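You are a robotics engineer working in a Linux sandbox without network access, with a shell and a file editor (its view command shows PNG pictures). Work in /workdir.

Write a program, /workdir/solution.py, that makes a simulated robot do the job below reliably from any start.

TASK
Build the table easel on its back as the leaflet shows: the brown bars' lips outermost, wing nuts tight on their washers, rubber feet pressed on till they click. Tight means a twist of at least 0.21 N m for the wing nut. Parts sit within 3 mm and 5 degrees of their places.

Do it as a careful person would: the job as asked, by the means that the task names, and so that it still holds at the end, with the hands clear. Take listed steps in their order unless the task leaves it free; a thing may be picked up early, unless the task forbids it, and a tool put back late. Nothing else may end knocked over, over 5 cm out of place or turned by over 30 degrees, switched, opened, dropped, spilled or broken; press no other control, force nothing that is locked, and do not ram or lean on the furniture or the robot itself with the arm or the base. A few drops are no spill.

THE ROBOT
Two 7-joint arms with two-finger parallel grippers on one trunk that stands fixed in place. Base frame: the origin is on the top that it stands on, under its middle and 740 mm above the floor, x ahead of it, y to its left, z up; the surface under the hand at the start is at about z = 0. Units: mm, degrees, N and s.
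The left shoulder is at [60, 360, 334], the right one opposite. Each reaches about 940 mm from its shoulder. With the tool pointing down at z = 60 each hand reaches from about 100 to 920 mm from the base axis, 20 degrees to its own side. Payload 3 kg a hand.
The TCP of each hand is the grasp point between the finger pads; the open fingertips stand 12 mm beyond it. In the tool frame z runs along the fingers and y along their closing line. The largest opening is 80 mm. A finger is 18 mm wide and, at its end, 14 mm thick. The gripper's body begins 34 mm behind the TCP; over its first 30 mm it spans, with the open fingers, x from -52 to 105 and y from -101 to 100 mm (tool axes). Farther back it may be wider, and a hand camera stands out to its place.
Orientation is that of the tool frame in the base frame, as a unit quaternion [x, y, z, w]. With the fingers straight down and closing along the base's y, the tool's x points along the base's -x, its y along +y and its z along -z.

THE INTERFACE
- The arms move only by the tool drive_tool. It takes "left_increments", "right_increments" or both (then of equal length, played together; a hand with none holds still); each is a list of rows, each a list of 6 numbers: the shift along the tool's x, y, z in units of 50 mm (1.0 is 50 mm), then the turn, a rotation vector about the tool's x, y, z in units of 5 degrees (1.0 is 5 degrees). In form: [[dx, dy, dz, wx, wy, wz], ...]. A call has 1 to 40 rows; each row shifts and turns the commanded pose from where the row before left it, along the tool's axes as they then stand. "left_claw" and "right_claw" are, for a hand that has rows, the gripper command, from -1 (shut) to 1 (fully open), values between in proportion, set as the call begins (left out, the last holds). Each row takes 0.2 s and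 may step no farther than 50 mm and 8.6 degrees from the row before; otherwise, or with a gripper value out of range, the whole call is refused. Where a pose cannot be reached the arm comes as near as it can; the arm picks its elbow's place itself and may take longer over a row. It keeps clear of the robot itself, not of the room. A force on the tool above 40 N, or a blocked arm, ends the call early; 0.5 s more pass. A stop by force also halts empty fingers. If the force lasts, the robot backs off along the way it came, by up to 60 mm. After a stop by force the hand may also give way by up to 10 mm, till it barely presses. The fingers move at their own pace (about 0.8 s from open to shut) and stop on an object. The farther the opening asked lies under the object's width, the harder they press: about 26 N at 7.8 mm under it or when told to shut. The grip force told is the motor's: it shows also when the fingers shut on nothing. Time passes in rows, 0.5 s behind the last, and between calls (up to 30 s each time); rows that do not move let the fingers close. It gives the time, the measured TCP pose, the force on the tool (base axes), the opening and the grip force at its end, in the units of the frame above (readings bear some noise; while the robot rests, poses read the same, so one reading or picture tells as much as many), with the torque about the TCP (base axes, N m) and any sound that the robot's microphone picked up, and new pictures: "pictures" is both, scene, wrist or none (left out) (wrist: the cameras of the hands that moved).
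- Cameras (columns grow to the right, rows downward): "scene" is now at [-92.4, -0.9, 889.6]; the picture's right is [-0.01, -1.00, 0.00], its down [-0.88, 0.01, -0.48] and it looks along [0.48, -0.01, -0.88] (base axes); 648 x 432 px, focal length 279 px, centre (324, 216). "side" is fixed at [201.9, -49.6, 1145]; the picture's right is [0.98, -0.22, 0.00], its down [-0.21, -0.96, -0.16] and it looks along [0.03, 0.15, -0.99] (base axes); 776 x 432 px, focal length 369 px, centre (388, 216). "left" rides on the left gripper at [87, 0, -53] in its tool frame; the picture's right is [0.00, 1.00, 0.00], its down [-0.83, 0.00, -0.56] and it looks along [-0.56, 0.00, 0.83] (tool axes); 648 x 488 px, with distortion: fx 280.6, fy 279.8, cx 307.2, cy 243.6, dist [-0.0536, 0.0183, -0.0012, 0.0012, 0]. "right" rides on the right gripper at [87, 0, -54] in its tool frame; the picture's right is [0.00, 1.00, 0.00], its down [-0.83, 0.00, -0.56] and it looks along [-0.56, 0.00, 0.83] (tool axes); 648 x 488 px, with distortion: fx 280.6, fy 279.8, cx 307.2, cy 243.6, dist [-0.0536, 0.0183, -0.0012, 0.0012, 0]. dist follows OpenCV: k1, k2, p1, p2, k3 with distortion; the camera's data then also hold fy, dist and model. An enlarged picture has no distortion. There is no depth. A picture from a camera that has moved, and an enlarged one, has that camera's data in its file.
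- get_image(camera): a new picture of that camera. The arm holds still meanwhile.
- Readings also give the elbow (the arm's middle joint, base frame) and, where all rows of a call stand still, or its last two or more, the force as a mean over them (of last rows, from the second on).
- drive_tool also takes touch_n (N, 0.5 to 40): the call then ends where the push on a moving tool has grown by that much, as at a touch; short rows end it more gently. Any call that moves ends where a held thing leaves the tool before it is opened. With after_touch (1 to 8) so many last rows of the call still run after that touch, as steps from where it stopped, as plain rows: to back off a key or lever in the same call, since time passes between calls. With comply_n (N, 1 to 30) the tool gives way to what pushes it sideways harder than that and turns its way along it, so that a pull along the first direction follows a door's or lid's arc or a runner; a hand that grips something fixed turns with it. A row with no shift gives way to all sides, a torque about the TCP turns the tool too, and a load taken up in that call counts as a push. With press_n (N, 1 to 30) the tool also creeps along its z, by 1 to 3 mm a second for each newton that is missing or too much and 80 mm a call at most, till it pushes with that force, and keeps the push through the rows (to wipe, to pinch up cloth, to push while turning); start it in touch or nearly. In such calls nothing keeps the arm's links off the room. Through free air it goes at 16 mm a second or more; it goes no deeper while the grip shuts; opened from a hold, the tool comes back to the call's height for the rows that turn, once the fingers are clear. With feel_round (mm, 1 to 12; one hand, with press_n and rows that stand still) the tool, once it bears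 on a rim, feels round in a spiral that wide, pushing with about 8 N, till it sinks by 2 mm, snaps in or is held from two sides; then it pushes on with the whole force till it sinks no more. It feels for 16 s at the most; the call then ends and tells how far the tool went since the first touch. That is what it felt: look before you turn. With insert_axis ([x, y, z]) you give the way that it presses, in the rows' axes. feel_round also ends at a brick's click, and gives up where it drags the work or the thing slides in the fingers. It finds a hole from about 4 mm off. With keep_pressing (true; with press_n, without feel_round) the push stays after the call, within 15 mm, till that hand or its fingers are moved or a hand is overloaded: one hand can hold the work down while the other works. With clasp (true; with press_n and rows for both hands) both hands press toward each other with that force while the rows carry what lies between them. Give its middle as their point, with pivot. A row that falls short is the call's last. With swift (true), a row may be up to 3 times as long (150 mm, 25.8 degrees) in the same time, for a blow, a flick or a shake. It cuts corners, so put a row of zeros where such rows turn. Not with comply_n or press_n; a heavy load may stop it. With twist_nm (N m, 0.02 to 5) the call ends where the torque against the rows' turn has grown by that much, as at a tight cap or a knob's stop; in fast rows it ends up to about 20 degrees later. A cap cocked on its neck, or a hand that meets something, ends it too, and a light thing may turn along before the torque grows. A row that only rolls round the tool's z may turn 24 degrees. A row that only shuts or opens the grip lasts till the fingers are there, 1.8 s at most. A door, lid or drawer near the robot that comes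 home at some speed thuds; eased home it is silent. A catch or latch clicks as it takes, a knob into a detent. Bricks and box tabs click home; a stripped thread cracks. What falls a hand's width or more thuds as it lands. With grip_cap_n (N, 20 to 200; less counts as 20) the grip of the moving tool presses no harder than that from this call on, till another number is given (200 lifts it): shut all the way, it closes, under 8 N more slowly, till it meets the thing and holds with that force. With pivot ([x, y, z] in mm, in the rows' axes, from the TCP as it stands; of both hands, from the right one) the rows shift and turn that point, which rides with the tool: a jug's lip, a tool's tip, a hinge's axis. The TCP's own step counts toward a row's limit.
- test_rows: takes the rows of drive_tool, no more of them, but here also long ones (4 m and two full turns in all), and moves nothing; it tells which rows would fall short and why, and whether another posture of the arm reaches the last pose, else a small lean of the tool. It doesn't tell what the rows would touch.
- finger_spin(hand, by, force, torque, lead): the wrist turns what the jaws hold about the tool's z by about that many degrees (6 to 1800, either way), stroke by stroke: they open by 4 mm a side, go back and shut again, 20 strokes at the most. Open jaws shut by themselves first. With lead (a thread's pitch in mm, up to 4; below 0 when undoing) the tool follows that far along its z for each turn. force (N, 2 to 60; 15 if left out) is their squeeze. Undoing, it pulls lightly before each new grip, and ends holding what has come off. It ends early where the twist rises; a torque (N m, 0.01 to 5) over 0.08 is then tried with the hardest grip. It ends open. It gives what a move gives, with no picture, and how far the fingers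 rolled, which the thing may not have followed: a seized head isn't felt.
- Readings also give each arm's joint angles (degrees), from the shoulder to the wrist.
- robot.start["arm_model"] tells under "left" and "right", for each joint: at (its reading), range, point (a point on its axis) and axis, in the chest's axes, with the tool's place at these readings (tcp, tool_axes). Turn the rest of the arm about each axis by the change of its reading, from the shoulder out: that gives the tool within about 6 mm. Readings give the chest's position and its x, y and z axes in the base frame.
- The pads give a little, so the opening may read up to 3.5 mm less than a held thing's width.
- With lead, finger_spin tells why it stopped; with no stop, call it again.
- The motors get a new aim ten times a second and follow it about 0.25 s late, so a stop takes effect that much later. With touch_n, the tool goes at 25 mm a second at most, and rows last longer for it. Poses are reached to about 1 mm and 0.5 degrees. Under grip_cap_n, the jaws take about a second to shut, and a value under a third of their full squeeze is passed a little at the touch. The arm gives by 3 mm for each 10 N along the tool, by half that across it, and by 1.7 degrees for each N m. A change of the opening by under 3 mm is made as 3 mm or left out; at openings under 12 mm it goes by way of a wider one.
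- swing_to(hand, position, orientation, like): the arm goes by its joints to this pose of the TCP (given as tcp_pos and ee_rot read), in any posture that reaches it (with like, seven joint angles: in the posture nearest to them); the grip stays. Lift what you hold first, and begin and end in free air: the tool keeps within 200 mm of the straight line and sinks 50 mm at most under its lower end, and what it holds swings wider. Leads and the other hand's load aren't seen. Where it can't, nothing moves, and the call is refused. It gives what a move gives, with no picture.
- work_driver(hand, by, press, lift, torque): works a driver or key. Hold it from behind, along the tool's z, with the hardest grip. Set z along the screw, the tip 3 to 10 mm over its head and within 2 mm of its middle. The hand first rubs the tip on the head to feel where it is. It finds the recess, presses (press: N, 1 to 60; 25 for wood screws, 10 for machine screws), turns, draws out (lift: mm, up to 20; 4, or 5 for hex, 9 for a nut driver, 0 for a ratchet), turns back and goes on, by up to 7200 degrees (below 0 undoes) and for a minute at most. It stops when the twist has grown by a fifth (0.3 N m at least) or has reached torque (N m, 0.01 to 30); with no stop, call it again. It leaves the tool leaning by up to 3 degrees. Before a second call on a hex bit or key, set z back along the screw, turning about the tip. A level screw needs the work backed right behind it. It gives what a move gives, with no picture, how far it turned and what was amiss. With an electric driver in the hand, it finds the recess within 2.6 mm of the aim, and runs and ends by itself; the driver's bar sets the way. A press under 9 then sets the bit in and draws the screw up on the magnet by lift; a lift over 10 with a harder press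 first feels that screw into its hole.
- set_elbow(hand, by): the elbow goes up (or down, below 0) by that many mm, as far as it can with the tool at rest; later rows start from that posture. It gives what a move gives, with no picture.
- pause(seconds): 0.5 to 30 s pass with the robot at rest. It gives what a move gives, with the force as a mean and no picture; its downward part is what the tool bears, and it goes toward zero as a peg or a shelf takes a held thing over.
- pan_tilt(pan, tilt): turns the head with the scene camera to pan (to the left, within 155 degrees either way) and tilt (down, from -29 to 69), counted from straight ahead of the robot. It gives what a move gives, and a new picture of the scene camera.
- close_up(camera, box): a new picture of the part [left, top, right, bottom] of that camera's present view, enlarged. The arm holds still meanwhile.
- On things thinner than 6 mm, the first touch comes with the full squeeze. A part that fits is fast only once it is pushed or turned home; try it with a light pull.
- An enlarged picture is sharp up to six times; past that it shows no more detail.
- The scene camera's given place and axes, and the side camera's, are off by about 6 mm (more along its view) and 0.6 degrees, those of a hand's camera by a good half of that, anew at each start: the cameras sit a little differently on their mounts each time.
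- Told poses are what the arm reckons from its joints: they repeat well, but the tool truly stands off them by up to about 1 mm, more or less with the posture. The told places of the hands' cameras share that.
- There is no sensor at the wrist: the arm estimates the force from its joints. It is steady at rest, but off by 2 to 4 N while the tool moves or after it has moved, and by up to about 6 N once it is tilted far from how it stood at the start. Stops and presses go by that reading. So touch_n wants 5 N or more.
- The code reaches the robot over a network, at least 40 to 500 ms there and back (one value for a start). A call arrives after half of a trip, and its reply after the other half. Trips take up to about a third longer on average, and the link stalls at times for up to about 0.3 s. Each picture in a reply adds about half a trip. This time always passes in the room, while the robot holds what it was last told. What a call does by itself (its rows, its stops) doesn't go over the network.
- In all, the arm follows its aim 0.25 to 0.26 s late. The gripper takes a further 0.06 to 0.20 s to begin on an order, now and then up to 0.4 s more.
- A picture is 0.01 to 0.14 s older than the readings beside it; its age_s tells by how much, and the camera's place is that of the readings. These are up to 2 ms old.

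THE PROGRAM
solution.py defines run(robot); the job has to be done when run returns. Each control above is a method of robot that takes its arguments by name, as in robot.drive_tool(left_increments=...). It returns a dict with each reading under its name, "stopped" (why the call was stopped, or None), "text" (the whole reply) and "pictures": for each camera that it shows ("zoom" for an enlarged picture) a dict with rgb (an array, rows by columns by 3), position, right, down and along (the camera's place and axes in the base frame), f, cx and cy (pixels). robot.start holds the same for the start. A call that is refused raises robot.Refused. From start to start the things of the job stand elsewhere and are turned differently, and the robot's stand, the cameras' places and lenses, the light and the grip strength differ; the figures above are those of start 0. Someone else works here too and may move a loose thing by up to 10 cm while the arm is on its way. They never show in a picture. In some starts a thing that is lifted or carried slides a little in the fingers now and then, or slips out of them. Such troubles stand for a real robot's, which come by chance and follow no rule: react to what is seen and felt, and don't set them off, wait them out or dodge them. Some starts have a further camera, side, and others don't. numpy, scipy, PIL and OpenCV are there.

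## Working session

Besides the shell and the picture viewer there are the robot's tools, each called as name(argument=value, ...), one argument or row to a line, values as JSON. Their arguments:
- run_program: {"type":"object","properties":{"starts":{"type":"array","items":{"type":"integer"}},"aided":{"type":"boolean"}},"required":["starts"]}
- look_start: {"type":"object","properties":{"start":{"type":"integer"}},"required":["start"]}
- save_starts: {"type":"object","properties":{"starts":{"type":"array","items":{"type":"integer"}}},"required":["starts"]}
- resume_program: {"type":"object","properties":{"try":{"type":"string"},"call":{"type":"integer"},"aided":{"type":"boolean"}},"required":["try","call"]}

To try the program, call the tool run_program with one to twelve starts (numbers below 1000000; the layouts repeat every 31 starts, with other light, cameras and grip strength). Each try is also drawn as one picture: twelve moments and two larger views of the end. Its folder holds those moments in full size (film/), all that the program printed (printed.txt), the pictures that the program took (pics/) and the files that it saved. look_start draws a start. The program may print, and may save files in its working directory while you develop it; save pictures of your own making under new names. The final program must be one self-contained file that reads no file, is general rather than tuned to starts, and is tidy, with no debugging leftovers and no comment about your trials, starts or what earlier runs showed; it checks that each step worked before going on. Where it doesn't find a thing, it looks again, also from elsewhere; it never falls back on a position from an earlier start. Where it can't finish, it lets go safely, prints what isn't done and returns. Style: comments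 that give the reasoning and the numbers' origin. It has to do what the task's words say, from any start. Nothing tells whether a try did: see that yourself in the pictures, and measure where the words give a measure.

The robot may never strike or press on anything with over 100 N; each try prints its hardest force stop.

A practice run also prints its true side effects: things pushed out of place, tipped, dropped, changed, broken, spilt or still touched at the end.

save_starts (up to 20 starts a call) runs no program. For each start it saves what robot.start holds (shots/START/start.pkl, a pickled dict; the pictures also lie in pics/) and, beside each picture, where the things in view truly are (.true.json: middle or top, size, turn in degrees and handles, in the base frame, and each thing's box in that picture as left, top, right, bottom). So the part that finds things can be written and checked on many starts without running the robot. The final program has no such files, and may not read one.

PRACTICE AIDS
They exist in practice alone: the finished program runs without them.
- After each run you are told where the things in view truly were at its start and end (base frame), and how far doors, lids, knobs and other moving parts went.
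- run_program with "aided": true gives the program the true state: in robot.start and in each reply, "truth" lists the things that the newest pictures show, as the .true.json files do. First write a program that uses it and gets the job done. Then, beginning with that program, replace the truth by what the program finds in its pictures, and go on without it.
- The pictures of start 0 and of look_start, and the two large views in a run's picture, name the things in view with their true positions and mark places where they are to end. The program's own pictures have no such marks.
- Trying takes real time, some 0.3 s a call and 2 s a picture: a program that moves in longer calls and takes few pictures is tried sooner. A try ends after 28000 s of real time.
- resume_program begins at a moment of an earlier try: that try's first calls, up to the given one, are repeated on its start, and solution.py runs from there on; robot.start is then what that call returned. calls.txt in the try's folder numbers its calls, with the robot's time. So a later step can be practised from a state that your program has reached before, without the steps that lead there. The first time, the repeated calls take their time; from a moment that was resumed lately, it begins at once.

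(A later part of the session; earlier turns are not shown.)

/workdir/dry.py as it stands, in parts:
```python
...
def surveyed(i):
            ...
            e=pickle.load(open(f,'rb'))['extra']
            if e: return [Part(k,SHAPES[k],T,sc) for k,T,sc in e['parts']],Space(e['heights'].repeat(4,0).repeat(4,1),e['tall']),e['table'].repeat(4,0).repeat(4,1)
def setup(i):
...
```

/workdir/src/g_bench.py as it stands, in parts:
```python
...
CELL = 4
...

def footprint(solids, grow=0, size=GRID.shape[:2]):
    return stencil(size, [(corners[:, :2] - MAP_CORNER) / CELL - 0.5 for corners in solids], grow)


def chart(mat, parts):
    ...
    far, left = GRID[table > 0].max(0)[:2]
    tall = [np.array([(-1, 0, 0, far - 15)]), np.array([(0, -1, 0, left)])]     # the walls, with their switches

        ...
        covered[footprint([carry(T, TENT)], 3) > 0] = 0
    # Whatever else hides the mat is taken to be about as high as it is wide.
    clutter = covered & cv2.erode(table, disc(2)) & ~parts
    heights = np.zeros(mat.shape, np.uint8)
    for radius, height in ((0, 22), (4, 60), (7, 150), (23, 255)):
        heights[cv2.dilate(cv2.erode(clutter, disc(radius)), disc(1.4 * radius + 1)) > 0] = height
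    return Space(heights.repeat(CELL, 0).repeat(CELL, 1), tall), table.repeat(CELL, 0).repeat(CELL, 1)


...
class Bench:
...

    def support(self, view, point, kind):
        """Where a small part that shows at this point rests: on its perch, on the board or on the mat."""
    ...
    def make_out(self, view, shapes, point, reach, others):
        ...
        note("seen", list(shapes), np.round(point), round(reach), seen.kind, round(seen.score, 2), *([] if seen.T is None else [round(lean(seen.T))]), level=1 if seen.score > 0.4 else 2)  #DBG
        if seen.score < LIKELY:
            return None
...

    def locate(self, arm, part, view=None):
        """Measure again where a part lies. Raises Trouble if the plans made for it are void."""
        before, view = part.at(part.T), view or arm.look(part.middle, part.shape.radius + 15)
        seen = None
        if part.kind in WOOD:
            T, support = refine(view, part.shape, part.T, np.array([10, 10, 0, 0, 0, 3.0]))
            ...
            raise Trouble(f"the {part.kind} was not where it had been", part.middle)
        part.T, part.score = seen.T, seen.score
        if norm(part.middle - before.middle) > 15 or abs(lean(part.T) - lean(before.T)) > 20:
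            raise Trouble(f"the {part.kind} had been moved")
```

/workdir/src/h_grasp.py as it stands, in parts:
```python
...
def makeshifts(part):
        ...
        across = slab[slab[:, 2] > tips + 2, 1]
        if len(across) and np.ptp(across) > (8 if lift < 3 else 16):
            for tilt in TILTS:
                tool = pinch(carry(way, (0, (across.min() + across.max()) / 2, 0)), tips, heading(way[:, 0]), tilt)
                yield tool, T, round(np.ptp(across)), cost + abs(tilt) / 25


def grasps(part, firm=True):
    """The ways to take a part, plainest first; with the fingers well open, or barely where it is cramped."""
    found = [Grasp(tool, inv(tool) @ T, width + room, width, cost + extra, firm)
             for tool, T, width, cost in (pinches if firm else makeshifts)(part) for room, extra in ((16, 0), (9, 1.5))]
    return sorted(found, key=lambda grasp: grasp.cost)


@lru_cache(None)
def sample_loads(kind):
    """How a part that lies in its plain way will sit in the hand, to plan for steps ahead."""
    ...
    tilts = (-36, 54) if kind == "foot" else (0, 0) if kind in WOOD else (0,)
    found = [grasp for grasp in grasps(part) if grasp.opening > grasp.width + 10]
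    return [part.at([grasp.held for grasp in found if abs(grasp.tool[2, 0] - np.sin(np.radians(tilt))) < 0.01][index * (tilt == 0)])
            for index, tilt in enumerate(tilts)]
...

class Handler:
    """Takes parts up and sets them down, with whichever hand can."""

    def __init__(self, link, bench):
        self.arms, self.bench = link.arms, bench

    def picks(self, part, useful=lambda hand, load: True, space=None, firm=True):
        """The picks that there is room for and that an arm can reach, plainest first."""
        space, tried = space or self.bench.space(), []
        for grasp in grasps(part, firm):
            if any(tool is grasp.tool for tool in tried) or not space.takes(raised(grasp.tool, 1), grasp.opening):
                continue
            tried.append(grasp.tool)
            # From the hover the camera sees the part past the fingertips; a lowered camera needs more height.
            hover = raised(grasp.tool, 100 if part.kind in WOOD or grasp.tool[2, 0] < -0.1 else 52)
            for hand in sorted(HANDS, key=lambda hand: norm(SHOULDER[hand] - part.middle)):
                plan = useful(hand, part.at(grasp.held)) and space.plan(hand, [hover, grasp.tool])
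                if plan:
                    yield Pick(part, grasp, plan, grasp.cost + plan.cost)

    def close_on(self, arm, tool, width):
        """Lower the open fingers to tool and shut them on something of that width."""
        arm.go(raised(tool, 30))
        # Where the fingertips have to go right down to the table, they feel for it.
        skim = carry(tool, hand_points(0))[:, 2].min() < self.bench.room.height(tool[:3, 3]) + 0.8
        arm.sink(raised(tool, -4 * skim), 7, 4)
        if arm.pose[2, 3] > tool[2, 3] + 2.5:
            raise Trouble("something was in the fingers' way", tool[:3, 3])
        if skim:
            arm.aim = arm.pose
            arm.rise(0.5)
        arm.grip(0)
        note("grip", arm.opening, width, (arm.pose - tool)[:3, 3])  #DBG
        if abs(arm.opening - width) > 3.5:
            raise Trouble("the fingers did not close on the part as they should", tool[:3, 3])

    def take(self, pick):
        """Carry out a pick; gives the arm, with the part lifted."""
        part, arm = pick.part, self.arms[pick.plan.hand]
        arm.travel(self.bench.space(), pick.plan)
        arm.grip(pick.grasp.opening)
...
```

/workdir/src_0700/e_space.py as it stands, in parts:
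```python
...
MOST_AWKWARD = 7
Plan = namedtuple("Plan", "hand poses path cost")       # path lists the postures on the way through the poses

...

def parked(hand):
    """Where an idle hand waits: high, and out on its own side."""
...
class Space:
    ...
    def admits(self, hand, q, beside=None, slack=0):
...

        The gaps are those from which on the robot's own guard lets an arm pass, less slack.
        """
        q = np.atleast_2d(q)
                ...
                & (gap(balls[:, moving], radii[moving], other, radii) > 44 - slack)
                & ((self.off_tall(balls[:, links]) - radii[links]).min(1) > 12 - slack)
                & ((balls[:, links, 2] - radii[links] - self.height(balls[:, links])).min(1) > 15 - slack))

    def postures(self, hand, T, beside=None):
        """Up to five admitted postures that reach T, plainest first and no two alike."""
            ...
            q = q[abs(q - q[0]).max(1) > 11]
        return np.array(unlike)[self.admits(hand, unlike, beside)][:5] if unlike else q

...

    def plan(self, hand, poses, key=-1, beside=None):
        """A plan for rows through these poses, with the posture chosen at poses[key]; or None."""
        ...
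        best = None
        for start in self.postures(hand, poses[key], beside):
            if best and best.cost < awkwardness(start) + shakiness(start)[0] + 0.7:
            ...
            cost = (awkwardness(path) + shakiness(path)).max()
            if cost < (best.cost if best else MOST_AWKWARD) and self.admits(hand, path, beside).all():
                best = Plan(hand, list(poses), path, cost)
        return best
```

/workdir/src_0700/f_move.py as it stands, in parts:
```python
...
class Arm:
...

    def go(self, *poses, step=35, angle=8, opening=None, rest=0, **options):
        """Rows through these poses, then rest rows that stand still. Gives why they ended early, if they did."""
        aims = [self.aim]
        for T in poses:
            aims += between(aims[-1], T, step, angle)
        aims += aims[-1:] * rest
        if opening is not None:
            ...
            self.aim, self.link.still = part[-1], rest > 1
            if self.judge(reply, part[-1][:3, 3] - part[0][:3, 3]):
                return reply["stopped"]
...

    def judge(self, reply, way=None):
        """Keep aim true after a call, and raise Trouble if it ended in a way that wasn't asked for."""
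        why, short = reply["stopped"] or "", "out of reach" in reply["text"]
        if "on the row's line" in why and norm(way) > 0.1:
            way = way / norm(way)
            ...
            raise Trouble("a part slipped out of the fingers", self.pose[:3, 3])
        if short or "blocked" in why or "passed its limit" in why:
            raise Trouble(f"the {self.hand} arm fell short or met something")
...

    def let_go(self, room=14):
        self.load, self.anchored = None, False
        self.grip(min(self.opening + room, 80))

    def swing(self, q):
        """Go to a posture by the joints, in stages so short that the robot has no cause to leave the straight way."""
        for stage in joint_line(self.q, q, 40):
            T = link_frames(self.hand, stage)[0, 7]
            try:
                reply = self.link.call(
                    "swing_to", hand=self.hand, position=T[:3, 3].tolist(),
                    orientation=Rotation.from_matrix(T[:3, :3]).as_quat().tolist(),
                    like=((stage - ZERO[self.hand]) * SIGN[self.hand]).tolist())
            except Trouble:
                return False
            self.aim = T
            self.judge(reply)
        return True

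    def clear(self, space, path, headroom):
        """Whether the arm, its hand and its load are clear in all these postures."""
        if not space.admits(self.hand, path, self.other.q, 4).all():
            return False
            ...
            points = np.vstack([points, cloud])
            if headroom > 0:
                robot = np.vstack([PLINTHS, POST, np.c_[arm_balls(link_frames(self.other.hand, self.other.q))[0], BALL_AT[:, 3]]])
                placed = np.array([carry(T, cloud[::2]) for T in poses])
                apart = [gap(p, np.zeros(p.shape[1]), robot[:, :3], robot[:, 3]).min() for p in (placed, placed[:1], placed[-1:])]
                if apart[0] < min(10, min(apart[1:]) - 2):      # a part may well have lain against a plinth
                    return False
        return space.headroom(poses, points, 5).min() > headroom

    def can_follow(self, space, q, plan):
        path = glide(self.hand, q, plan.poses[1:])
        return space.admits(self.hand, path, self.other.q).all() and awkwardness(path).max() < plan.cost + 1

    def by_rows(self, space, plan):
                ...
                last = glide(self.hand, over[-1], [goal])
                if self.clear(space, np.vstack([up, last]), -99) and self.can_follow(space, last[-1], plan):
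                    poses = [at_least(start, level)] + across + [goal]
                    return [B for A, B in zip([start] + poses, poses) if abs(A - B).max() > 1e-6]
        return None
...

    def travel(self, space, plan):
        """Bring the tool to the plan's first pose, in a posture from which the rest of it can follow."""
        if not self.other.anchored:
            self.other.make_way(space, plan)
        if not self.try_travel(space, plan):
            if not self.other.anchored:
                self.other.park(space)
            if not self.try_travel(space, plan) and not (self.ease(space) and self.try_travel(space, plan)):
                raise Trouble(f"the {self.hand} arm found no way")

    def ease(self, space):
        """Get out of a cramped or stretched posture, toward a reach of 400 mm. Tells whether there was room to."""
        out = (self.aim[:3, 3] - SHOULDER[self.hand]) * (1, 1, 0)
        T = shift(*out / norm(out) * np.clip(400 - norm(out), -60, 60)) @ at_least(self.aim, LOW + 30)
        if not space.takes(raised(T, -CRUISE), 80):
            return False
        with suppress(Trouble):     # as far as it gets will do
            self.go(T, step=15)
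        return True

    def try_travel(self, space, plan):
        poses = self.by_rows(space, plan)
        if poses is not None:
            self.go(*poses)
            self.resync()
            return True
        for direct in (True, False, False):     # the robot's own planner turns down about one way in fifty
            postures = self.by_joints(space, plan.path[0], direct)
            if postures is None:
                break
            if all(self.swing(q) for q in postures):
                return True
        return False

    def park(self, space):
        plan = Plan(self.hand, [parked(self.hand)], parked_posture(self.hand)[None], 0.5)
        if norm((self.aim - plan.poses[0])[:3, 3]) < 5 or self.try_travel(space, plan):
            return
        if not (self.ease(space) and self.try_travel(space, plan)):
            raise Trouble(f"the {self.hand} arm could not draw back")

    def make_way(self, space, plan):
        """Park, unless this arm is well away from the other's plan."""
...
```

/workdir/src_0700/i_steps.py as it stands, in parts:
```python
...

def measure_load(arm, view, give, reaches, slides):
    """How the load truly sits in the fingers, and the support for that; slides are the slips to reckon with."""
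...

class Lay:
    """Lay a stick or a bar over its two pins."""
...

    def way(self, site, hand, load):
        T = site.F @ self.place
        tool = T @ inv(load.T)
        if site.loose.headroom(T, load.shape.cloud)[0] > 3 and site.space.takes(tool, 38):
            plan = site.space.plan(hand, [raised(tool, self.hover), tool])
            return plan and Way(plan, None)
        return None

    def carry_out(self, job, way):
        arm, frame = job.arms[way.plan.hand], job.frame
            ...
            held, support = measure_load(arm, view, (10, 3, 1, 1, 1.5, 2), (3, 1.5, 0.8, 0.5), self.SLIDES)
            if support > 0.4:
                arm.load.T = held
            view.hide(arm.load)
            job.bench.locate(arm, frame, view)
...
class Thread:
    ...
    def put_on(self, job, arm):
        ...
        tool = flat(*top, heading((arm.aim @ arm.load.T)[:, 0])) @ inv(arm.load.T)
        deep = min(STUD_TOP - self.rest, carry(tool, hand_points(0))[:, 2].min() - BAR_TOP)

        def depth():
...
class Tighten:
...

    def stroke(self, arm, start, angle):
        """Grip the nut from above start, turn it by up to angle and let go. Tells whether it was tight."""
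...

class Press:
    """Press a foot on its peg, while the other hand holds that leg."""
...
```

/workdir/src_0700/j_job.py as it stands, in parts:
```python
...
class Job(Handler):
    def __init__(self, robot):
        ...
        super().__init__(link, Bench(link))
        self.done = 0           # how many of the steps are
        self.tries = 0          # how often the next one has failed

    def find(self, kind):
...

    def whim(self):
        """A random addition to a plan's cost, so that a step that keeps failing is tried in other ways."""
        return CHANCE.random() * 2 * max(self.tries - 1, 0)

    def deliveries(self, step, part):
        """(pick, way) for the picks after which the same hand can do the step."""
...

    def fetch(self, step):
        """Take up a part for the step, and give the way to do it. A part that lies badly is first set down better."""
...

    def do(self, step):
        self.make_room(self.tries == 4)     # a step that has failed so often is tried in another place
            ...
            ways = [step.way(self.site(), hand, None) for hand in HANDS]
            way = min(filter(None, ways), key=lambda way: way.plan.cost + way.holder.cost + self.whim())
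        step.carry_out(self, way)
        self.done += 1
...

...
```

```bash
cd /workdir && python - <<'E'
from ed import *
sub('g_bench.py','''np.array([(-1, 0, 0, far - 15)]), np.array([(0, -1, 0, left)])]     # the walls, with their switches''',
'''np.array([(-1, 0, 0, far)]), np.array([(0, -1, 0, left)])]      # the walls, a little beyond the mat''',
'''    # Whatever else hides the mat is taken to be about as high as it is wide.
    clutter = covered & cv2.erode(table, disc(2)) & ~parts
''','''    # Whatever else hides the mat, the robot's own feet aside, is taken to be about as high as it is wide.
    clutter = covered & cv2.erode(table, disc(2)) & ~parts & ~footprint(ROBOT_FEET, 8)
''','''    return Space(heights.repeat(CELL, 0).repeat(CELL, 1), tall), table''','''    return Space(heights.repeat(CELL, 0).repeat(CELL, 1), tall).plus(ROBOT_FEET), table''',
'''

def footprint(''','''ROBOT_FEET = [lathe([(r + 2, 0), (r + 2, z + r)], shift(x, y)) for x, y, z, r in np.vstack([PLINTHS, POST[:2]])]


def footprint(''')
sub('e_space.py','''Plan = namedtuple("Plan", "hand poses path cost")       # path lists the postures on the way through the poses''',
'''# path lists the postures on the way through the poses; slack is how far they cut into the arms' usual distances.
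Plan = namedtuple("Plan", "hand poses path cost slack", defaults=[0])''',
'''        The gaps are those from which on the robot's own guard lets an arm pass, less slack.
''','''        The gaps are those from which on the robot's own guard always lets an arm pass; up to 16 mm nearer
        it may, and else it only stops the arm short.
''',
'''radii[links]).min(1) > 12 - slack)''','''radii[links]).min(1) > 12 - min(slack, 4))''',
'''self.height(balls[:, links])).min(1) > 15 - slack))''','''self.height(balls[:, links])).min(1) > 15 - min(slack, 4)))''',
'''def postures(self, hand, T, beside=None):''','''def postures(self, hand, T, beside=None, slack=0):''',
'''self.admits(hand, unlike, beside)]''','''self.admits(hand, unlike, beside, slack)]''',
'''def plan(self, hand, poses, key=-1, beside=None):''','''def plan(self, hand, poses, key=-1, beside=None, slack=0):''',
'''self.postures(hand, poses[key], beside):''','''self.postures(hand, poses[key], beside, slack):''',
'''self.admits(hand, path, beside).all():
                best = Plan(hand, list(poses), path, cost)''','''self.admits(hand, path, beside, slack).all():
                best = Plan(hand, list(poses), path, cost, slack)''')
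sub('h_grasp.py','''        if len(across) and np.ptp(across) > (8 if lift < 3 else 16):
            for tilt in TILTS:
                tool = pinch(carry(way, (0, (across.min() + across.max()) / 2, 0)), tips, heading(way[:, 0]), tilt)
                yield tool, T, round(np.ptp(across)), cost + abs(tilt) / 25
''','''        width = round(np.ptp(across)) if len(across) else 0
        # The hand can also stand aside, and draw the part in with one finger.
        for side, tilt in itertools.product((0, 1, -1) if width > (8 if lift < 3 else 16) else (), TILTS):
            aside = side * (70 - width) // 2
            tool = pinch(carry(way, (0, (across.min() + across.max()) / 2 + aside, 0)), tips, heading(way[:, 0]), tilt)
            yield tool, shift(*aside * way[:3, 1]) @ T, width + 2 * abs(aside), cost + abs(tilt) / 25 + 3 * abs(side)
''','''    found = [Grasp(tool, inv(tool) @ T, width + room, width, cost + extra, firm)
             for tool, T, width, cost in (pinches if firm else makeshifts)(part) for room, extra in ((16, 0), (9, 1.5))]''',
'''    found = [Grasp(tool, inv(tool) @ T, width + room, width, cost + extra, firm)
             for tool, T, width, cost in (pinches if firm else makeshifts)(part)
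             for room, extra in ((16, 0), (9, 1.5)) if width + room <= 80]''')
cut('h_grasp.py','''    def picks(self''','''    def close_on''','''    def picks(self, part, useful=lambda hand, load: True, space=None, firm=True):
        """The picks that there is room for and that an arm can reach, plainest first."""
        space, roomy = space or self.bench.space(), {}
        for grasp in grasps(part, firm):
            if id(grasp.tool) not in roomy and space.takes(raised(grasp.tool, 1), grasp.opening):
                roomy[id(grasp.tool)] = grasp
        hands = sorted(HANDS, key=lambda hand: norm(SHOULDER[hand] - part.middle))
        for slack, grasp, hand in itertools.product((0,) if firm else (0, 4, 8, 12, 16), roomy.values(), hands):
            # From the hover the camera sees the part past the fingertips; a lowered camera needs more height.
            tool = grasp.tool
            ways = [[raised(tool, 100 if part.kind in WOOD or tool[2, 0] < -0.1 else 52), tool]]
            # Close to its own base an arm has no room to hover, and comes in from farther out.
            outside = shift(*70 * outward(hand, tool)) @ raised(tool, 100)
            if not firm and space.takes(raised(outside, -50), grasp.opening):
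                ways.append([outside, raised(tool, 56), tool])
            if useful(hand, part.at(grasp.held)):
                plan = next(filter(None, (space.plan(hand, poses, slack=slack) for poses in ways)), None)
                if plan:
                    yield Pick(part, grasp, plan, grasp.cost + plan.cost + slack / 2)

''')
sub('e_space.py','''def parked(hand):''','''def outward(hand, T):
    """The level direction from an arm's base toward T."""
    way = (T[:3, 3] - SHOULDER[hand]) * (1, 1, 0)
    return way / norm(way)


def parked(hand):''')
sub('./dry.py','''            if e: return [Part(k,SHAPES[k],T,sc) for k,T,sc in e['parts']],Space(e['heights'].repeat(4,0).repeat(4,1),e['tall']),e['table'].repeat(4,0).repeat(4,1)''',
'''            if e:
                H=e['heights']; old=int(f[5:8])<34
                if old: H=H*(1-footprint(ROBOT_FEET,12)); e['tall'][0]=e['tall'][0]+(0,0,0,15)
                return [Part(k,SHAPES[k],T,sc) for k,T,sc in e['parts']],Space(H.repeat(4,0).repeat(4,1),e['tall']).plus(ROBOT_FEET),e['table'].repeat(4,0).repeat(4,1)''')
sub('./t23.py',"'%s:m%d/%.0f(%.0fs)'%(part.kind,len(M),M[0].cost,time.time()-t)","'%s:m%d/%.0f s%d %s(%.0fs)'%(part.kind,len(M),M[0].cost,M[0].plan.slack,M[0].plan.hand[0],time.time()-t)")
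E
timeout 560 python t23.py -v 1 8 10 12 14 15 16 19 22 24 26 28 2>&1 | grep -v NOYAW | grep -v '^[0-9]* $'
```

```text
1 ledge:m3/11 s0 r(0s); washer[ 243 -545] z17 h-90 lean0 s0.69 6.6; nut:m3/3 s0 r(0s); washer[ 243 -493] z17 h-90 lean0 s0.69 4.4; nut:m3/1 s0 r(0s)
8 foot:m3/14 s0 r(0s)
10 nut:m3/11 s0 r(0s)
12 nut:m3/5 s0 r(0s); bar:m3/3 s0 r(0s)
14 ledge:m3/6 s0 l(0s)
15 nut:m3/15 s8 r(0s)
16 nut:m3/1 s0 r(0s); bar:m3/4 s0 r(0s)
19 washer[ 167 -125] z-1 h0 lean0 s0.69 NONE
       || 0 T, 0 low of 0
; foot:m3/2 s0 r(0s); nut:m3/4 s0 r(0s); nut:m3/3 s0 l(0s)
22 bar:m3/1 s0 r(0s)
24 nut:m3/4 s0 r(0s); nut:m3/7 s0 r(0s)
26 washer[ 233 -581] z17 h-87 lean0 s0.76 5.5; foot:m3/6 s0 r(0s)
28 bar:m3/1 s0 l(0s); nut:m3/5 s0 r(1s); nut:m3/1 s0 r(0s)
```

```bash
cd /workdir && grep -E "washer|board" runs/031_start143/log.txt | cut -c1-200; python - <<'E' 2>&1 | grep -v NOYAW
from dry import *
print([(k,c,y) for k,c,y,t in true_parts(19) if k=='washer'])
b=[p for p in surveyed(19)[0] if p.kind=='board'][0]; print(b.T[:3,3],heading(b.T[:,0]),b.score,carry(b.T,PERCHES))
for i in range(31):
    b=[p for p in surveyed(i)[0] if p.kind=='board'][0]; W=np.array([c for k,c,y,t in true_parts(i) if k=='washer'])
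    if len(W): print(i,'%.2f'%b.score,'%.0f'%norm(W[:,None,:2]-carry(b.T,PERCHES)[:,:2]).min(1).max(),end=' | ')
E
echo; ./sp 029 124 1 2000 | grep -n "twist" | sed -n 11,18p | cut -c1-330; grep -E "stroke|STEP" runs/029_start124/log.txt | sed -n 18,36p
```

```text
27 23 seen ['washer'] [ 170. -120.   10.] 13 washer 0.69 0
38 38 seen ['board'] [ 244. -177.   10.] 68 board 0.9 0
40 38 seen ['washer'] [ 218. -268.   10.] 13 washer 0.76 0
41 38 seen ['washer'] [ 202. -217.   10.] 13 washer 0.73 0
42 38 seen ['washer'] [ 187. -166.   10.] 13 washer 0.74 0
56 52 RESULT {'frame': [0.89], 'board': [0.9], 'mast': [0.9], 'leg': [0.91, 0.91], 'ledge': [0.92], 'bar': [0.95], 'washer': [0.69, 0.76, 0.73, 0.74], 'nut': [0.86, 0.88, 0.82, 0.85], 'foot': [0.71, 0
[('washer', array([ 174., -117.,   18.]), 107.0), ('washer', array([ 189., -166.,   18.]), 107.0), ('washer', array([ 205., -216.,   18.]), 107.0), ('washer', array([ 220., -266.,   18.]), 107.0)]
[ 242.77 -176.9     0.  ] -73.10114109465172 0.9014479229085599 [[ 174.17 -116.22   17.  ]
 [ 189.29 -165.98   17.  ]
 [ 204.4  -215.73   17.  ]
 [ 219.52 -265.49   17.  ]]
26 0.80 1 | 27 0.82 1 | 28 0.89 1 | 29 0.80 2 | 30 0.84 3 | 

396:396 633.7 {twist_nm: 0.5,right: 9x} | r p[191.4,121.9,55.9] F[-0.1,-0.6,2.3] M[0.08,0.03,-0.11] o11.2 q[131,38,-50,132,56,35,-23] 
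402:402 644.0 {twist_nm: 0.5,right: 9x} | r p[191.4,121.9,54.9] F[-1.2,-0.2,0.4] M[0,-0.09,-0.04] o11.4 q[130,38,-50,132,57,35,-23] 
408:408 654.6 {twist_nm: 0.5,right: 9x} | r p[191.1,122.1,56.1] F[1.4,-1.6,1.4] M[-0.03,0.09,-0.09] o10.4 q[130,37,-50,132,55,34,-32]  / stopped in row 9 (right hand): the torque grew by the amount asked; 
414:414 663.5 {twist_nm: 0.5,right: 11x} | r p[191.6,121.8,54.1] F[-0.2,-0.5,1.1] M[-0.08,-0.13,-0.13] o11.0 q[100,26,-22,136,25,22,-181]  / stopped in row 3 (right hand): the torque grew by the amount asked; 
420:420 671.7 {twist_nm: 0.5,right: 9x} | r p[190.9,122.8,54.1] F[-1.6,-1,-0.2] M[0.04,-0.21,-0.16] o11.4 q[102,26,-24,135,27,23,-169]  / stopped in row 3 (right hand): the torque grew by the amount asked; 
426:426 679.5 {twist_nm: 0.5,right: 9x} | r p[191.5,121.9,53.8] F[0.5,-1.5,1.6] M[0.05,0.05,-0.16] o11.2 q[105,26,-26,135,29,24,-155]  / stopped in row 4 (right hand): the torque grew by the amount asked; 
432:432 687.6 {twist_nm: 0.5,right: 9x} | r p[190.4,122.6,54] F[1.1,0.8,-1.2] M[-0.12,0.11,-0.05] o11.0 q[107,27,-28,135,31,24,-143]  / stopped in row 4 (right hand): the torque grew by the amount asked; 
438:438 695.5 {twist_nm: 0.5,right: 7x} | r p[191,122,53.9] F[2.1,-0.5,2.4] M[-0.15,0.26,0.05] o11.0 q[107,27,-28,135,31,24,-136]  / stopped in row 3 (right hand): the torque grew by the amount asked; 
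373 592 stroke 179 None slack 11.6 wedged -0.2 torque 0.01 z 56.4
379 603 stroke 180 None slack 11.2 wedged 0.0 torque 0.01 z 56.7
385 614 stroke 180 None slack 11.2 wedged 0.0 torque 0.03 z 57.2
391 624 stroke 180 None slack 11.4 wedged 0.0 torque 0.09 z 55.0
397 635 stroke 180 None slack 11.4 wedged -0.2 torque 0.08 z 54.8
403 645 stroke 179 None slack 11.6 wedged -0.2 torque 0.02 z 54.8
409 656 stroke 180 stopped in row 9 (right hand): the torque grew by the amount asked; the commanded pose is now the measured one slack 11.2 wedged -0.8 torque 0.08 z 56.1
415 665 stroke 189 stopped in row 3 (right hand): the torque grew by the amount asked; the commanded pose is now the measured one slack 11.2 wedged -0.2 torque 0.03 z 54.1
421 673 stroke 178 stopped in row 3 (right hand): the torque grew by the amount asked; the commanded pose is now the measured one slack 11.4 wedged 0.0 torque 0.08 z 54.0
427 681 stroke 166 stopped in row 4 (right hand): the torque grew by the amount asked; the commanded pose is now the measured one slack 11.8 wedged -0.6 torque 0.13 z 53.6
433 689 stroke 150 stopped in row 4 (right hand): the torque grew by the amount asked; the commanded pose is now the measured one slack 11.6 wedged -0.6 torque 0.10 z 53.9
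439 696 stroke 136 stopped in row 3 (right hand): the torque grew by the amount asked; the commanded pose is now the measured one slack 11.2 wedged -0.2 torque 0.08 z 53.8
445 704 stroke 128 stopped in row 3 (right hand): the torque grew by the amount asked; the commanded pose is now the measured one slack 11.2 wedged 0.0 torque 0.25 z 53.5
451 713 stroke 121 stopped in row 3 (right hand): the torque grew by the amount asked; the commanded pose is now the measured one slack 11.4 wedged -0.2 torque 0.40 z 53.6
456 718 STEP nut 2
459 728 STEP nut 2
460 732 STEP nut 2
461 736 STEP nut 2
462 739 STEP nut 2
```

```bash
cd /workdir && python - <<'E'
from ed import *
# ---- moving
sub('f_move.py','''    def go(self, *poses, step=35, angle=8, opening=None, rest=0, **options):
        """Rows through these poses, then rest rows that stand still. Gives why they ended early, if they did."""
        aims = [self.aim]
        for T in poses:
            aims += between(aims[-1], T, step, angle)
''','''    def go(self, *poses, step=35, angle=8, opening=None, wait=0, rest=0, **options):
        """Rows through these poses, between wait and rest rows that stand still. Gives why they ended early, if they did."""
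        aims = [self.aim] * (1 + wait)
        for T in poses:
            if abs(T - aims[-1]).max() > 1e-4:
                aims += between(aims[-1], T, step, angle)
''','''            if self.judge(reply, part[-1][:3, 3] - part[0][:3, 3]):''','''            if self.judge(reply, part[-1][:3, 3] - part[0][:3, 3], "touch_n" in options):''',
'''    def judge(self, reply, way=None):''','''    def judge(self, reply, way=None, feeling=False):''',
'''        why, short = reply["stopped"] or "", "out of reach" in reply["text"]
''','''        why = reply["stopped"] or ""
        short = not why and "out of reach" in reply["text"] and norm(untwist(inv(self.aim) @ self.pose)) > 4
''','''or "passed its limit" in why:''','''or ("passed its limit" in why and not feeling):''')
cut('f_move.py','''            if headroom > 0:
                robot =''','''    def can_follow''','''            if headroom > 0:
                robot = np.vstack([PLINTHS, POST, np.c_[arm_balls(link_frames(self.other.hand, self.other.q))[0], BALL_AT[:, 3]]])
                placed = np.array([carry(T, cloud[::2]) for T in poses])
                apart = np.minimum(gap(placed, np.zeros(placed.shape[1]), robot[:, :3], robot[:, 3]), space.off_tall(placed).min(1))
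                if apart.min() < min(14, apart[0] - 2, apart[-1] - 2):      # it may well have lain nearer than that
                    return False
        return space.headroom(poses, points, 3).min() > headroom

''')
sub('f_move.py','''        return space.admits(self.hand, path, self.other.q).all() and awk''','''        return space.admits(self.hand, path, self.other.q, plan.slack).all() and awk''',
'''        if not space.admits(self.hand, path, self.other.q, 4).all():''','''        if not space.admits(self.hand, path, self.other.q, 4 + slack).all():''',
'''    def clear(self, space, path, headroom):''','''    def clear(self, space, path, headroom, slack=0):''',
'''self.clear(space, np.vstack([up, last]), -99) and self.can_follow(space, last[-1], plan):
                    poses = [at_least(start, level)] + across + [goal]
                    return [B for A, B in zip([start] + poses, poses) if abs(A - B).max() > 1e-6]''',
'''self.clear(space, np.vstack([up, last]), -99, plan.slack) and self.can_follow(space, last[-1], plan):
                    return [at_least(start, level), *across, goal]''')
cut('f_move.py','''    def travel(self''','''    def make_way''','''    def travel(self, space, plan):
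        """Bring the tool to the plan's first pose, in a posture from which the rest of it can follow."""
        if not self.other.anchored:
            self.other.make_way(space, plan)
        remedies = [self.ease, self.park] if self.other.anchored else [self.other.park, self.ease, self.park]
        while not self.try_travel(space, plan):
            if not remedies:
                raise Trouble(f"the {self.hand} arm found no way")
            remedies.pop(0)(space)

    def ease(self, space):
        """Get out of a cramped or stretched posture, toward a reach of 400 mm, if there is room to."""
        reach = norm((self.aim[:3, 3] - SHOULDER[self.hand])[:2])
        T = shift(*outward(self.hand, self.aim) * np.clip(400 - reach, -60, 60)) @ at_least(self.aim, LOW + 30)
        if space.takes(raised(T, -CRUISE), 80):
            with suppress(Trouble):     # as far as it gets will do
                self.go(at_least(self.aim, LOW), T, step=15)

    def try_travel(self, space, plan):
        def aloft(q, T):
            """Swings begin and end in free air."""
            for level in (LOW + 24, LOW):
                path = glide(self.hand, q, [at_least(T, level)])
                if space.admits(self.hand, path, self.other.q, 4).all():
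                    break
            return at_least(T, level), path[-1]

        poses = self.by_rows(space, plan)
        if poses is not None:
            self.go(*poses)
            self.resync()
            return True
        self.go(aloft(self.q, self.aim)[0])
        for direct in (True, False, False):     # the robot's own planner turns down about one way in fifty
            postures = self.by_joints(space, aloft(plan.path[0], plan.poses[0])[1], direct)
            if postures is None:
                break
            if all(self.swing(q) for q in postures):
                self.go(plan.poses[0])
                return True
        return False

    def park(self, space):
        plan = Plan(self.hand, [parked(self.hand)], parked_posture(self.hand)[None], 0.5)
        if norm((self.aim - plan.poses[0])[:3, 3]) > 5 and not self.try_travel(space, plan):
            self.ease(space)
            if not self.try_travel(space, plan):
                raise Trouble(f"the {self.hand} arm could not draw back")

''')
sub('f_move.py','''    def let_go(self, room=14):
        self.load, self.anchored = None, False
        self.grip(min(self.opening + room, 80))
''','''    def let_go(self, room=14):
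        self.load, self.anchored = None, False
        self.grip(min(self.opening + room, 80))

    def measure_load(self, view, give, reaches, slides=()):
        """How the load truly sits in the fingers, and the support for that; slides are the slips to reckon with."""
        view.hide(None)
        expected = view.tool @ self.load.T  #DBG

        def fitted(slip):
            T = view.tool @ twist(slip) @ self.load.T
            return fit(view, self.load.shape, T, np.array(give, float), reaches, T[:3, :3])

        best = fitted(np.zeros(6))
        if best[1] < 0.7 and slides:
            # Among many tries one fits a little better by chance, so a slide has to fit clearly better.
            slid = max(map(fitted, slides), key=lambda find: find[1])
            best = slid if slid[1] > best[1] + 0.2 else best
        note("in hand", self.load.kind, untwist(inv(expected) @ best[0]), "%.2f" % best[1])  #DBG
        tag(view, "in hand", kind=self.load.kind, T0=expected, T1=best[0], score=best[1], count=len(self.load.shape.solids))  #DBG
        return inv(view.tool) @ best[0], best[1]
''')
cut('i_steps.py','def measure_load(','class Lay:','')
s=open('src/i_steps.py').read().replace('measure_load(arm, view','arm.measure_load(view'); open('src/i_steps.py','w').write(s)

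# ---- bench
cut('g_bench.py','''    def support(self''','''        if seen.score < LIKELY''','''    def supports(self, view, point, kind):
        """Where a small part that shows at this point may rest: on its perch, on the board or on the mat."""
        def at(level):
            return view.ground(view.project(point), level + SHAPES[kind].middle[2]) - (0, 0, SHAPES[kind].middle[2])

        if kind not in ("washer", "nut", "foot"):
            return [np.r_[point[:2], 0]]
        for board in self.of_kind("board"):
            if kind == "washer" and norm(carry(board.T, PERCHES) - at(PERCH_TOP)).min() < 10:
                return [at(PERCH_TOP)]
            beyond = (abs(carry(inv(board.T), at(BOARD_TOP))[:2]) - (100, 70)).max()
            if beyond < 12:
                return [at(BOARD_TOP)] + [at(0)] * int(beyond > -12)
        return [at(0)]

    def make_out(self, view, shapes, point, reach, others):
        """The Part of one of these shapes that a close view shows near point, among the other parts; or None."""
        view.known = [solid for part in others if part.kind in WOOD for solid in part.solids]
        beds = Space().plus([solid for part in others for solid, ink in zip(part.solids, part.shape.inks) if ink in ("wood", "board")], 0)
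        seen = max((identify(view, shapes, rest, reach, beds) for rest in self.supports(view, point, next(iter(shapes)))),
                   key=lambda seen: seen.score)
        tag(view, "clue", kinds=list(shapes), point=point, reach=reach, kind=seen.kind, T0=seen.T, T1=seen.T, score=seen.score, count=len(self.shapes["frame"].solids))  #DBG
        note("seen", list(shapes), np.round(point), round(reach), seen.kind, round(seen.score, 2), *([] if seen.T is None else [round(lean(seen.T)), seen.T[:3, 3], round(heading(seen.T[:, 2]))]), level=1 if seen.score > 0.4 else 2)  #DBG
''')
sub('g_bench.py','''    def locate(self, arm, part, view=None):
        """Measure again where a part lies. Raises Trouble if the plans made for it are void."""
        before, view = part.at(part.T), view or arm.look(part.middle, part.shape.radius + 15)
        seen = None
''','''    def measure(self, arm, part, view=None):
        """Look again where a part lies. Raises Trouble if it is gone."""
        view, seen = view or arm.look(part.middle, part.shape.radius + 15), None
''','''        part.T, part.score = seen.T, seen.score
''','''        part.T, part.score = seen.T, seen.score

    def locate(self, arm, part, view=None):
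        """As measure, and raises Trouble if the plans made for the part are void."""
        before = part.at(part.T)
        self.measure(arm, part, view)
''')

# ---- grasps
cut('h_grasp.py','def grasps(part','@lru_cache(None)\ndef sample_loads','''def grasps(part, space, firm=True):
    """The ways to take a part that there is room for, plainest first; with the fingers well open if they can be."""
    found = []
    for tool, T, width, cost in (pinches if firm else makeshifts)(part):
        room = next((room for room in (16, 9) if width + room <= 80 and space.takes(raised(tool, 1), width + room)), None)
        if room:
            found.append(Grasp(tool, inv(tool) @ T, width + room, width, cost + (16 - room) / 5, firm))
    return sorted(found, key=lambda grasp: grasp.cost)


''')
sub('h_grasp.py','''    found = [grasp for grasp in grasps(part) if grasp.opening > grasp.width + 10]
''','''    found = grasps(part, Space())
''')
cut('h_grasp.py','class Handler:',None,'''class Handler:
    """Takes parts up and sets them down, with whichever hand can."""

    def __init__(self, link, bench):
        self.arms, self.bench = link.arms, bench
        self.tries = 0          # how often the step in hand has failed

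    def whim(self):
        """A random addition to a plan's cost, so that what keeps failing is tried in other ways."""
        return CHANCE.random() * 1.5 * self.tries

    def picks(self, part, useful=lambda hand, load: True, space=None, firm=True):
        """The picks that there is room for and that an arm can reach, plainest first."""
        space = space or self.bench.space()
        hands = sorted(HANDS, key=lambda hand: norm(SHOULDER[hand] - part.middle))
        for slack, grasp, hand in itertools.product((0,) if firm else (0, 4, 8, 12, 16), grasps(part, space, firm), hands):
            # From the hover the camera sees the part past the fingertips; a lowered camera needs more height.
            tool = grasp.tool
            ways = [[raised(tool, 100 if part.kind in WOOD or tool[2, 0] < -0.1 else 52), tool]]
            # Close to its own base an arm has no room to hover, and comes in from farther out.
            outside = shift(*70 * outward(hand, tool)) @ raised(tool, 100)
            if not firm and space.takes(raised(outside, -50), grasp.opening):
                ways.append([outside, raised(tool, 56), tool])
            if useful(hand, part.at(grasp.held)):
                plan = next(filter(None, (space.plan(hand, poses, slack=slack) for poses in ways)), None)
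                if plan:
                    yield Pick(part, grasp, plan, grasp.cost + plan.cost + slack / 2)

    def close_on(self, arm, tool, least, most):
        """Lower the open fingers to tool and shut them on something of a width in that range."""
        # Where the fingertips have to go right down to the table, they feel for it.
        skim = carry(tool, hand_points(0))[:, 2].min() < 0.8
        arm.sink(raised(tool, -4 * skim), 7, 4)
        if arm.pose[2, 3] > tool[2, 3] + 2.5:
            raise Trouble("something was in the fingers' way", tool[:3, 3])
        if skim:
            arm.aim = arm.pose
            arm.rise(0.5)
        arm.grip(0)
        note("grip", arm.opening, least, most, (arm.pose - tool)[:3, 3])  #DBG
        if not least < arm.opening < most:
            raise Trouble("the fingers did not close on the part as they should", tool[:3, 3])

    def take(self, pick):
        """Carry out a pick; gives the arm, with the part lifted."""
        def unlike(grasp):
            return norm(untwist(inv(pick.grasp.tool) @ grasp.tool)) + abs(grasp.opening - pick.grasp.opening) / 4

        part, arm = pick.part, self.arms[pick.plan.hand]
        arm.travel(self.bench.space(), pick.plan)
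        arm.grip(pick.grasp.opening)
        self.bench.locate(arm, part)
        grasp = min(grasps(part, self.bench.space(), pick.grasp.firm), key=unlike, default=None)
        if not grasp or unlike(grasp) > 20:
            raise Trouble(f"the {part.kind} lies otherwise than it seemed")
        bend = [raised(grasp.tool, 56)] * (len(pick.plan.poses) > 2)
        arm.go(*bend, raised(grasp.tool, 30), opening=grasp.opening)
        self.close_on(arm, grasp.tool, grasp.width - 3.5 if grasp.firm else 2, grasp.width + 3.5)
        # The fingers centre and square the part; only the tool's misses along x and z remain.
        miss = (inv(arm.pose) @ grasp.tool)[:3, 3]
        arm.load = part.at(shift(miss[0], 0, miss[2]) @ grasp.held)
        if part.kind in WOOD:
            # Wood that someone has moved along its length since the last look fills the fingers just the same.
            held, support = arm.measure_load(arm.look(carry(arm.pose, (30, 0, 0)), 300), (10, 3, 1, 1, 1.5, 2), (5, 3, 1.5, 0.8))
            if support < 0.45:
                arm.load = None
                raise Trouble(f"the {part.kind} does not sit in the fingers as it should", part.middle)
            arm.load.T = held
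        self.bench.parts.remove(part)
        away = bend + pick.plan.poses[:1] if bend else [at_least(arm.aim, LOW)]
        arm.go(*[raised(arm.aim, by) for by in (6, 13, 22)], *away, step=20)
        return arm

    def hold(self, frame, plan):
        """Grip one of the easel's sticks at the plan's last pose, and stay there."""
        arm, grip = self.arms[plan.hand], inv(frame.T) @ plan.poses[-1]
        arm.travel(self.bench.space(), plan)
        arm.grip(34)
        self.bench.locate(arm, frame)
        arm.go(raised(frame.T @ grip, 30))
        self.close_on(arm, frame.T @ grip, 15, 22)
        arm.anchored = True
        return arm

    def drop_plan(self, space, hand, load, T):
        tool = landing(load, T)
        if tool is not None and space.takes(raised(tool, 1), 50):
            return space.plan(hand, [at_least(raised(tool, 40), LOW), tool])
        return None

    def set_down(self, arm, plan, T):
        """Lower an arm's load till it touches, let go, and look how it has come to lie."""
        arm.travel(self.bench.space(), plan)
        tool, part = plan.poses[-1], arm.load.at(T)
        arm.go(raised(tool, 36))
        # A load that hangs askew touches early; some more push brings it level, or at least no harm.
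        if arm.sink(raised(tool, 6), 7):
            arm.sink(tool, 10, 2)
        else:
            arm.sink(raised(tool, -4), 6, 1.7)
        note("set down", part.kind, (arm.pose - tool)[:3, 3])  #DBG
        arm.aim = arm.pose
        arm.let_go()
        self.bench.parts.append(part)
        arm.go(at_least(raised(arm.aim, 40), LOW + 20), step=15)
        self.bench.measure(arm, part)

    def free_poses(self, part, near, rests=None):
        """Poses on the mat with room for a part and the fingers round it, nearest to a point first."""
        space = self.bench.space(part)
        rests = [part.shape.resting(rest) for rest in rests or [np.eye(4)] + [turn("y", 87), turn("y", -87)] * (part.kind == "foot")]
        ring = np.vstack([carry(rests[0], part.shape.cloud) * (1, 1, 0) + step for step in lathe([(28, 0)], sides=8)])
        spots = np.array(list(itertools.product(range(210, 470, 40), range(-800, 600, 40)))) + CHANCE.uniform(-20, 20, 2)
        for spot_xy, yaw in itertools.product(spots[norm(spots - near[:2]).argsort()], range(0, 360, 45)):
            T = flat(*spot_xy, 0, yaw)
            if self.bench.on_table(carry(T, ring)) and space.headroom(T, ring)[0] >= 0:
                yield from (T @ rest for rest in rests)

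    def move(self, part, poses, wanted=lambda T: True):
        """Move a part to the first of these poses that is wanted and that a hand can bring it to. Tells whether it did."""
        def lands(_, load):
            return any(landing(load, T) is not None for T in poses[:3])

        space, poses = self.bench.space(part), list(itertools.islice(poses, 600))
        picks = list(itertools.islice(self.picks(part, lands), 10)) or list(itertools.islice(self.picks(part, lands, firm=False), 10))
        picks.sort(key=lambda pick: pick.cost + self.whim())
        for T in poses if picks else ():
            plans = ((pick, self.drop_plan(space, pick.plan.hand, part.at(pick.grasp.held), T)) for pick in picks)
            pick, plan = next(((pick, plan) for pick, plan in plans if plan), (None, None))
            if plan and wanted(T):
                note("move", part.kind, pick.plan.hand, T[:3, 3], heading(T[:, 0]), "" if pick.grasp.firm else "makeshift %d/%d slack %d" % (pick.grasp.width, np.degrees(np.arcsin(pick.grasp.tool[2, 0])), pick.plan.slack))  #DBG
                arm = self.take(pick)
                self.set_down(arm, self.drop_plan(space, arm.hand, arm.load, T) or plan, T)
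                return True
        return False

    def put_aside(self, arm):
        """Set down whatever an arm carries, at the nearest free spot: in its plain way, or else as it is held."""
        space = self.bench.space()
        for rests in (None, *[[rest] for rest in RESTS[arm.load.kind][1:]], [turn("x", roll_of(arm.aim @ arm.load.T))]):
            for T in itertools.islice(self.free_poses(arm.load, arm.aim[:3, 3], rests), 400):
                plan = self.drop_plan(space, arm.hand, arm.load, T)
                if plan:
                    return self.set_down(arm, plan, T)
        raise Trouble("there was no room to set a part down")

    def sweep_plan(self, part):
        """A plan to tip a stick that lies on its side back on its broad side, with the inside of one open finger."""
        space, corners = self.bench.space(part), carry(part.T, part.shape.corners)
        along = flat(0, 0, 0, heading(part.T[:, 0]))
        push = along[:3, 1] * np.sign(roll_of(part.T))
        if space.headroom([shift(*by * push) @ part.T for by in (0, 15, 30)], part.shape.cloud).min() < -1:
            return None
        # The lip of a bar that lies on its outer side would swing up against a finger in the middle.
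        clear = {"ledge": 56, "bar": 23}.get(part.kind, 0) * (roll_of(part.T) < 0)
        behind = ((part.middle - corners) @ push).max()
        for x, yaw, tilt, hand in itertools.product(CHANCE.permutation([clear, -clear]), (0, 180), TILTS[:3], HANDS):
            point = part.middle + x * along[:3, 0] + (36 - behind) * push
            start = pinch(point, corners[:, 2].max() - 4, heading(along[:, 0]) + yaw, tilt)
            end = shift(*(2 * behind + 12) * push) @ start
            plan = space.takes(start, 80) and space.takes(end, 80) and space.plan(hand, [raised(start, 90), start, end, raised(end, 70)], 1)
            if plan:
                return plan
        return None

    def topple(self, part):
        """Tip a stick over, if there is room to. Tells whether there was."""
        plan = self.sweep_plan(part)
        if plan:
            arm, before = self.arms[plan.hand], part.middle
            note("move", "topple " + part.kind, plan.hand, part.middle, roll_of(part.T))  #DBG
            arm.travel(self.bench.space(), plan)
            arm.grip(80)
            self.bench.locate(arm, part)
            _, start, end, above = (shift(*part.middle - before) @ T for T in plan.poses)
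            arm.go(raised(start, 25))
            if arm.sink(start, 7) or arm.sink(end, 8):
                raise Trouble("something was in the fingers' way", part.middle)
            arm.go(above, step=15)
            self.bench.search(part.middle)
        return bool(plan)
''')

# ---- job
sub('j_job.py','''        self.done = 0           # how many of the steps are
        self.tries = 0          # how often the next one has failed
''','''        self.done = 0           # how many of the steps are
''','''    def whim(self):
        """A random addition to a plan's cost, so that a step that keeps failing is tried in other ways."""
        return CHANCE.random() * 2 * max(self.tries - 1, 0)

''','')
cut('j_job.py','''    def fetch(self''','''    def do(self''','''    def improve(self, step, part, goal):
        """Bring a part that cannot be used as it lies one move nearer to that. Tells whether it did."""
        near = (goal + part.middle) / 2 + (80, 0, 0)
        if part.rolled:
            return self.topple(part) or self.move(part, self.free_poses(part, near, [turn("x", roll_of(part.T))]),
                                                  lambda T: self.sweep_plan(part.at(T)))
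        if self.move(part, self.free_poses(part, near), lambda T: any(self.deliveries(step, part.at(T)))):
            return True
        # One that lies on its side in a cramped place first has to come out of there as it lies.
        return lean(part.T) > 30 and self.move(part, self.free_poses(part, near, [part.T]), lambda T: any(self.picks(part.at(T))))

    def uncover(self, part):
        """Move a loose neighbour that keeps the hands off a part. Tells whether there was one."""
        for other in sorted(self.bench.parts, key=lambda other: norm(other.middle - part.middle)):
            if (other is not part and other.kind not in ("frame", "board") and other.sure
                    and norm(other.middle - part.middle) < other.shape.radius + part.shape.radius + 60
                    and any(self.picks(part, space=self.bench.space(other), firm=False))):
                spots = self.free_poses(other, other.middle, [other.T] if lean(other.T) > 30 else None)
                if self.move(other, (T for T in spots if norm(T[:3, 3] - part.middle) > other.shape.radius + part.shape.radius + 90)):
                    return True
        return False

    def fetch(self, step):
        """Take up a part for the step, and give the way to do it. A part that lies badly is first set down better."""
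        for _ in range(5):
            goal = carry(self.frame.T, np.mean(next(iter(step.adds.values()))[0][0], 0))
            parts = sorted(self.find(step.kind), key=lambda part: norm(part.middle - goal))
            for part in parts:
                options = list(itertools.islice(self.deliveries(step, part), 4))
                if options:
                    pick, way = min(options, key=lambda o: o[0].cost + o[1].plan.cost + self.whim())
                    note("fetch", step.name, pick.plan.hand, part.middle, "costs %.1f %.1f %.1f" % (pick.grasp.cost, pick.plan.cost, way.plan.cost))  #DBG
                    self.take(pick)
                    return way
            if not any(self.improve(step, part, goal) for part in parts):
                free = self.bench.space(self.frame)
                if any(any(self.picks(part, space=free, firm=firm)) for part in parts for firm in (True, False)):
                    self.make_room(True)
                elif not any(map(self.uncover, parts)):
                    break
        raise Trouble(f"no {step.kind} could be reached", parts[0].middle)

    def recover(self, trouble):
        """Get both hands up, look again where things may have changed, and set down what the hands carry."""
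        for arm in self.arms.values():
            arm.aim, arm.anchored = arm.pose, False
            if arm.load is None and arm.aim[2, 3] < LOW:
                arm.let_go(8)
            with suppress(Trouble):     # as far as it gets will do
                arm.go(at_least(arm.aim, LOW + 14), step=10)
        if trouble.point is not None:
            self.bench.search(trouble.point)
        for arm in self.arms.values():
            if arm.load is not None:
                self.put_aside(arm)

''')
sub('j_job.py','''        self.done += 1
''','''        self.done += 1
        if step.kind:
            self.bench.kit[step.kind] -= 1
''','''            way = min(filter(None, ways), key=lambda way: way.plan.cost + way.holder.cost + self.whim())
''','''            way = min(filter(None, ways), key=lambda way: way.plan.cost + way.holder.cost + self.whim(), default=None)
            if not way:
                raise Trouble("there was no room to turn a nut")
''')

# ---- steps
sub('i_steps.py','''            if support > 0.4:
                arm.load.T = held
            view.hide(arm.load)''','''            if support < 0.4:
                raise Trouble(f"the {self.name} has slid too far in the fingers")
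            arm.load.T = held
            view.hide(arm.load)''')
sub('i_steps.py','''    def way(self, site, hand, load):
        def plan(yaw):
            tool = site.F @ flat(*self.stud, STUD_TOP, yaw) @ inv(load.T)
            lowest = raised(tool, max(self.rest - STUD_TOP, BAR_TOP + 1.5 - carry(tool, hand_points(0))[:, 2].min()))
            return site.space.takes(lowest, 28) and site.space.plan(hand, [raised(tool, 44), lowest])

        # Fingers that close across the bar are farthest from its lip.
        best = plainest(plan(yaw) for yaw in (90, 270, 60, 120, 240, 300, 30, 150, 210, 330, 0, 180))
''','''    def deepest(self, space, tool):
        """How far the tool can go down from where the part is level with the stud's tip, and still open its fingers."""
        return min(STUD_TOP - self.rest, *(space.headroom(tool, hand_points(opening))[0] - 1 for opening in (18, 28)))

    def way(self, site, hand, load):
        def plan(yaw):
            tool = site.F @ flat(*self.stud, STUD_TOP, yaw) @ inv(load.T)
            deep = self.deepest(site.space, tool)
            return deep > 4 and site.space.plan(hand, [raised(tool, 44), raised(tool, -deep)])

        # Fingers that close across the bar are farthest from its lip.
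        best = self.suits(load) and plainest(plan(yaw) for yaw in (90, 270, 60, 120, 240, 300, 30, 150, 210, 330, 0, 180))
''','''        deep = min(STUD_TOP - self.rest, carry(tool, hand_points(0))[:, 2].min() - BAR_TOP)
''','''        deep = max(self.deepest(job.site().space, tool), 4)
''')
cut('i_steps.py','''    def stroke(self''','''class Press:''','''    def regrip(self, arm, start, back):
        """Let go of the nut, roll back by this angle above its wings, and come down at start."""
        above = at_least(arm.aim, start[2, 3] + 26)
        arm.go(*[above @ turn("z", back * share) for share in (0, 0.5, 1)], raised(start, 22), step=14, angle=23, opening=19, wait=3)
        arm.sink(start, 7, 5)
        if arm.pose[2, 3] > start[2, 3] + 3:
            raise Trouble("the fingers came down on a nut's wing")

    def carry_out(self, job, way):
        holder = job.hold(job.frame, way.holder)
        arm = holder.other
        plan = max(self.strokes(job.site(), arm.hand, holder.q), default=None,
                   key=lambda plan: min(arms_apart(arm.hand, plan.path, holder.q), 90) / 25 - plan.cost)
        if not plan:
            raise Trouble("there was no room to turn a nut")
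        arm.travel(job.bench.space(), plan)
        arm.grip(19)
        first, nut = heading(plan.poses[0][:, 0]), self.sight(job, arm)
        wings, stops = heading(nut[:, 0]), 0

        def stage(yaw):
            """How far into the stroke a heading lies."""
            return wrap(first - yaw - 90) + 90

        # The told torque strays by 0.2 N m, so 0.5 N m, three times running, is safely over the 0.21 N m asked for.
        for _ in range(26):
            turned = stage(arm.aim[:3, 0] @ np.eye(3)[:2].T @ [0, 0] + heading(arm.aim[:, 0]))
            if not stops or turned > 130:
                now, turned = turned, (stage(wings) + 50) % 180 - 50
                self.regrip(arm, down((*nut[:2, 3], self.bottom + self.GRIP), first - turned), turned - now)
                arm.aim = arm.aim
            stops += 0
''')
E
```

```text
(no output)
```

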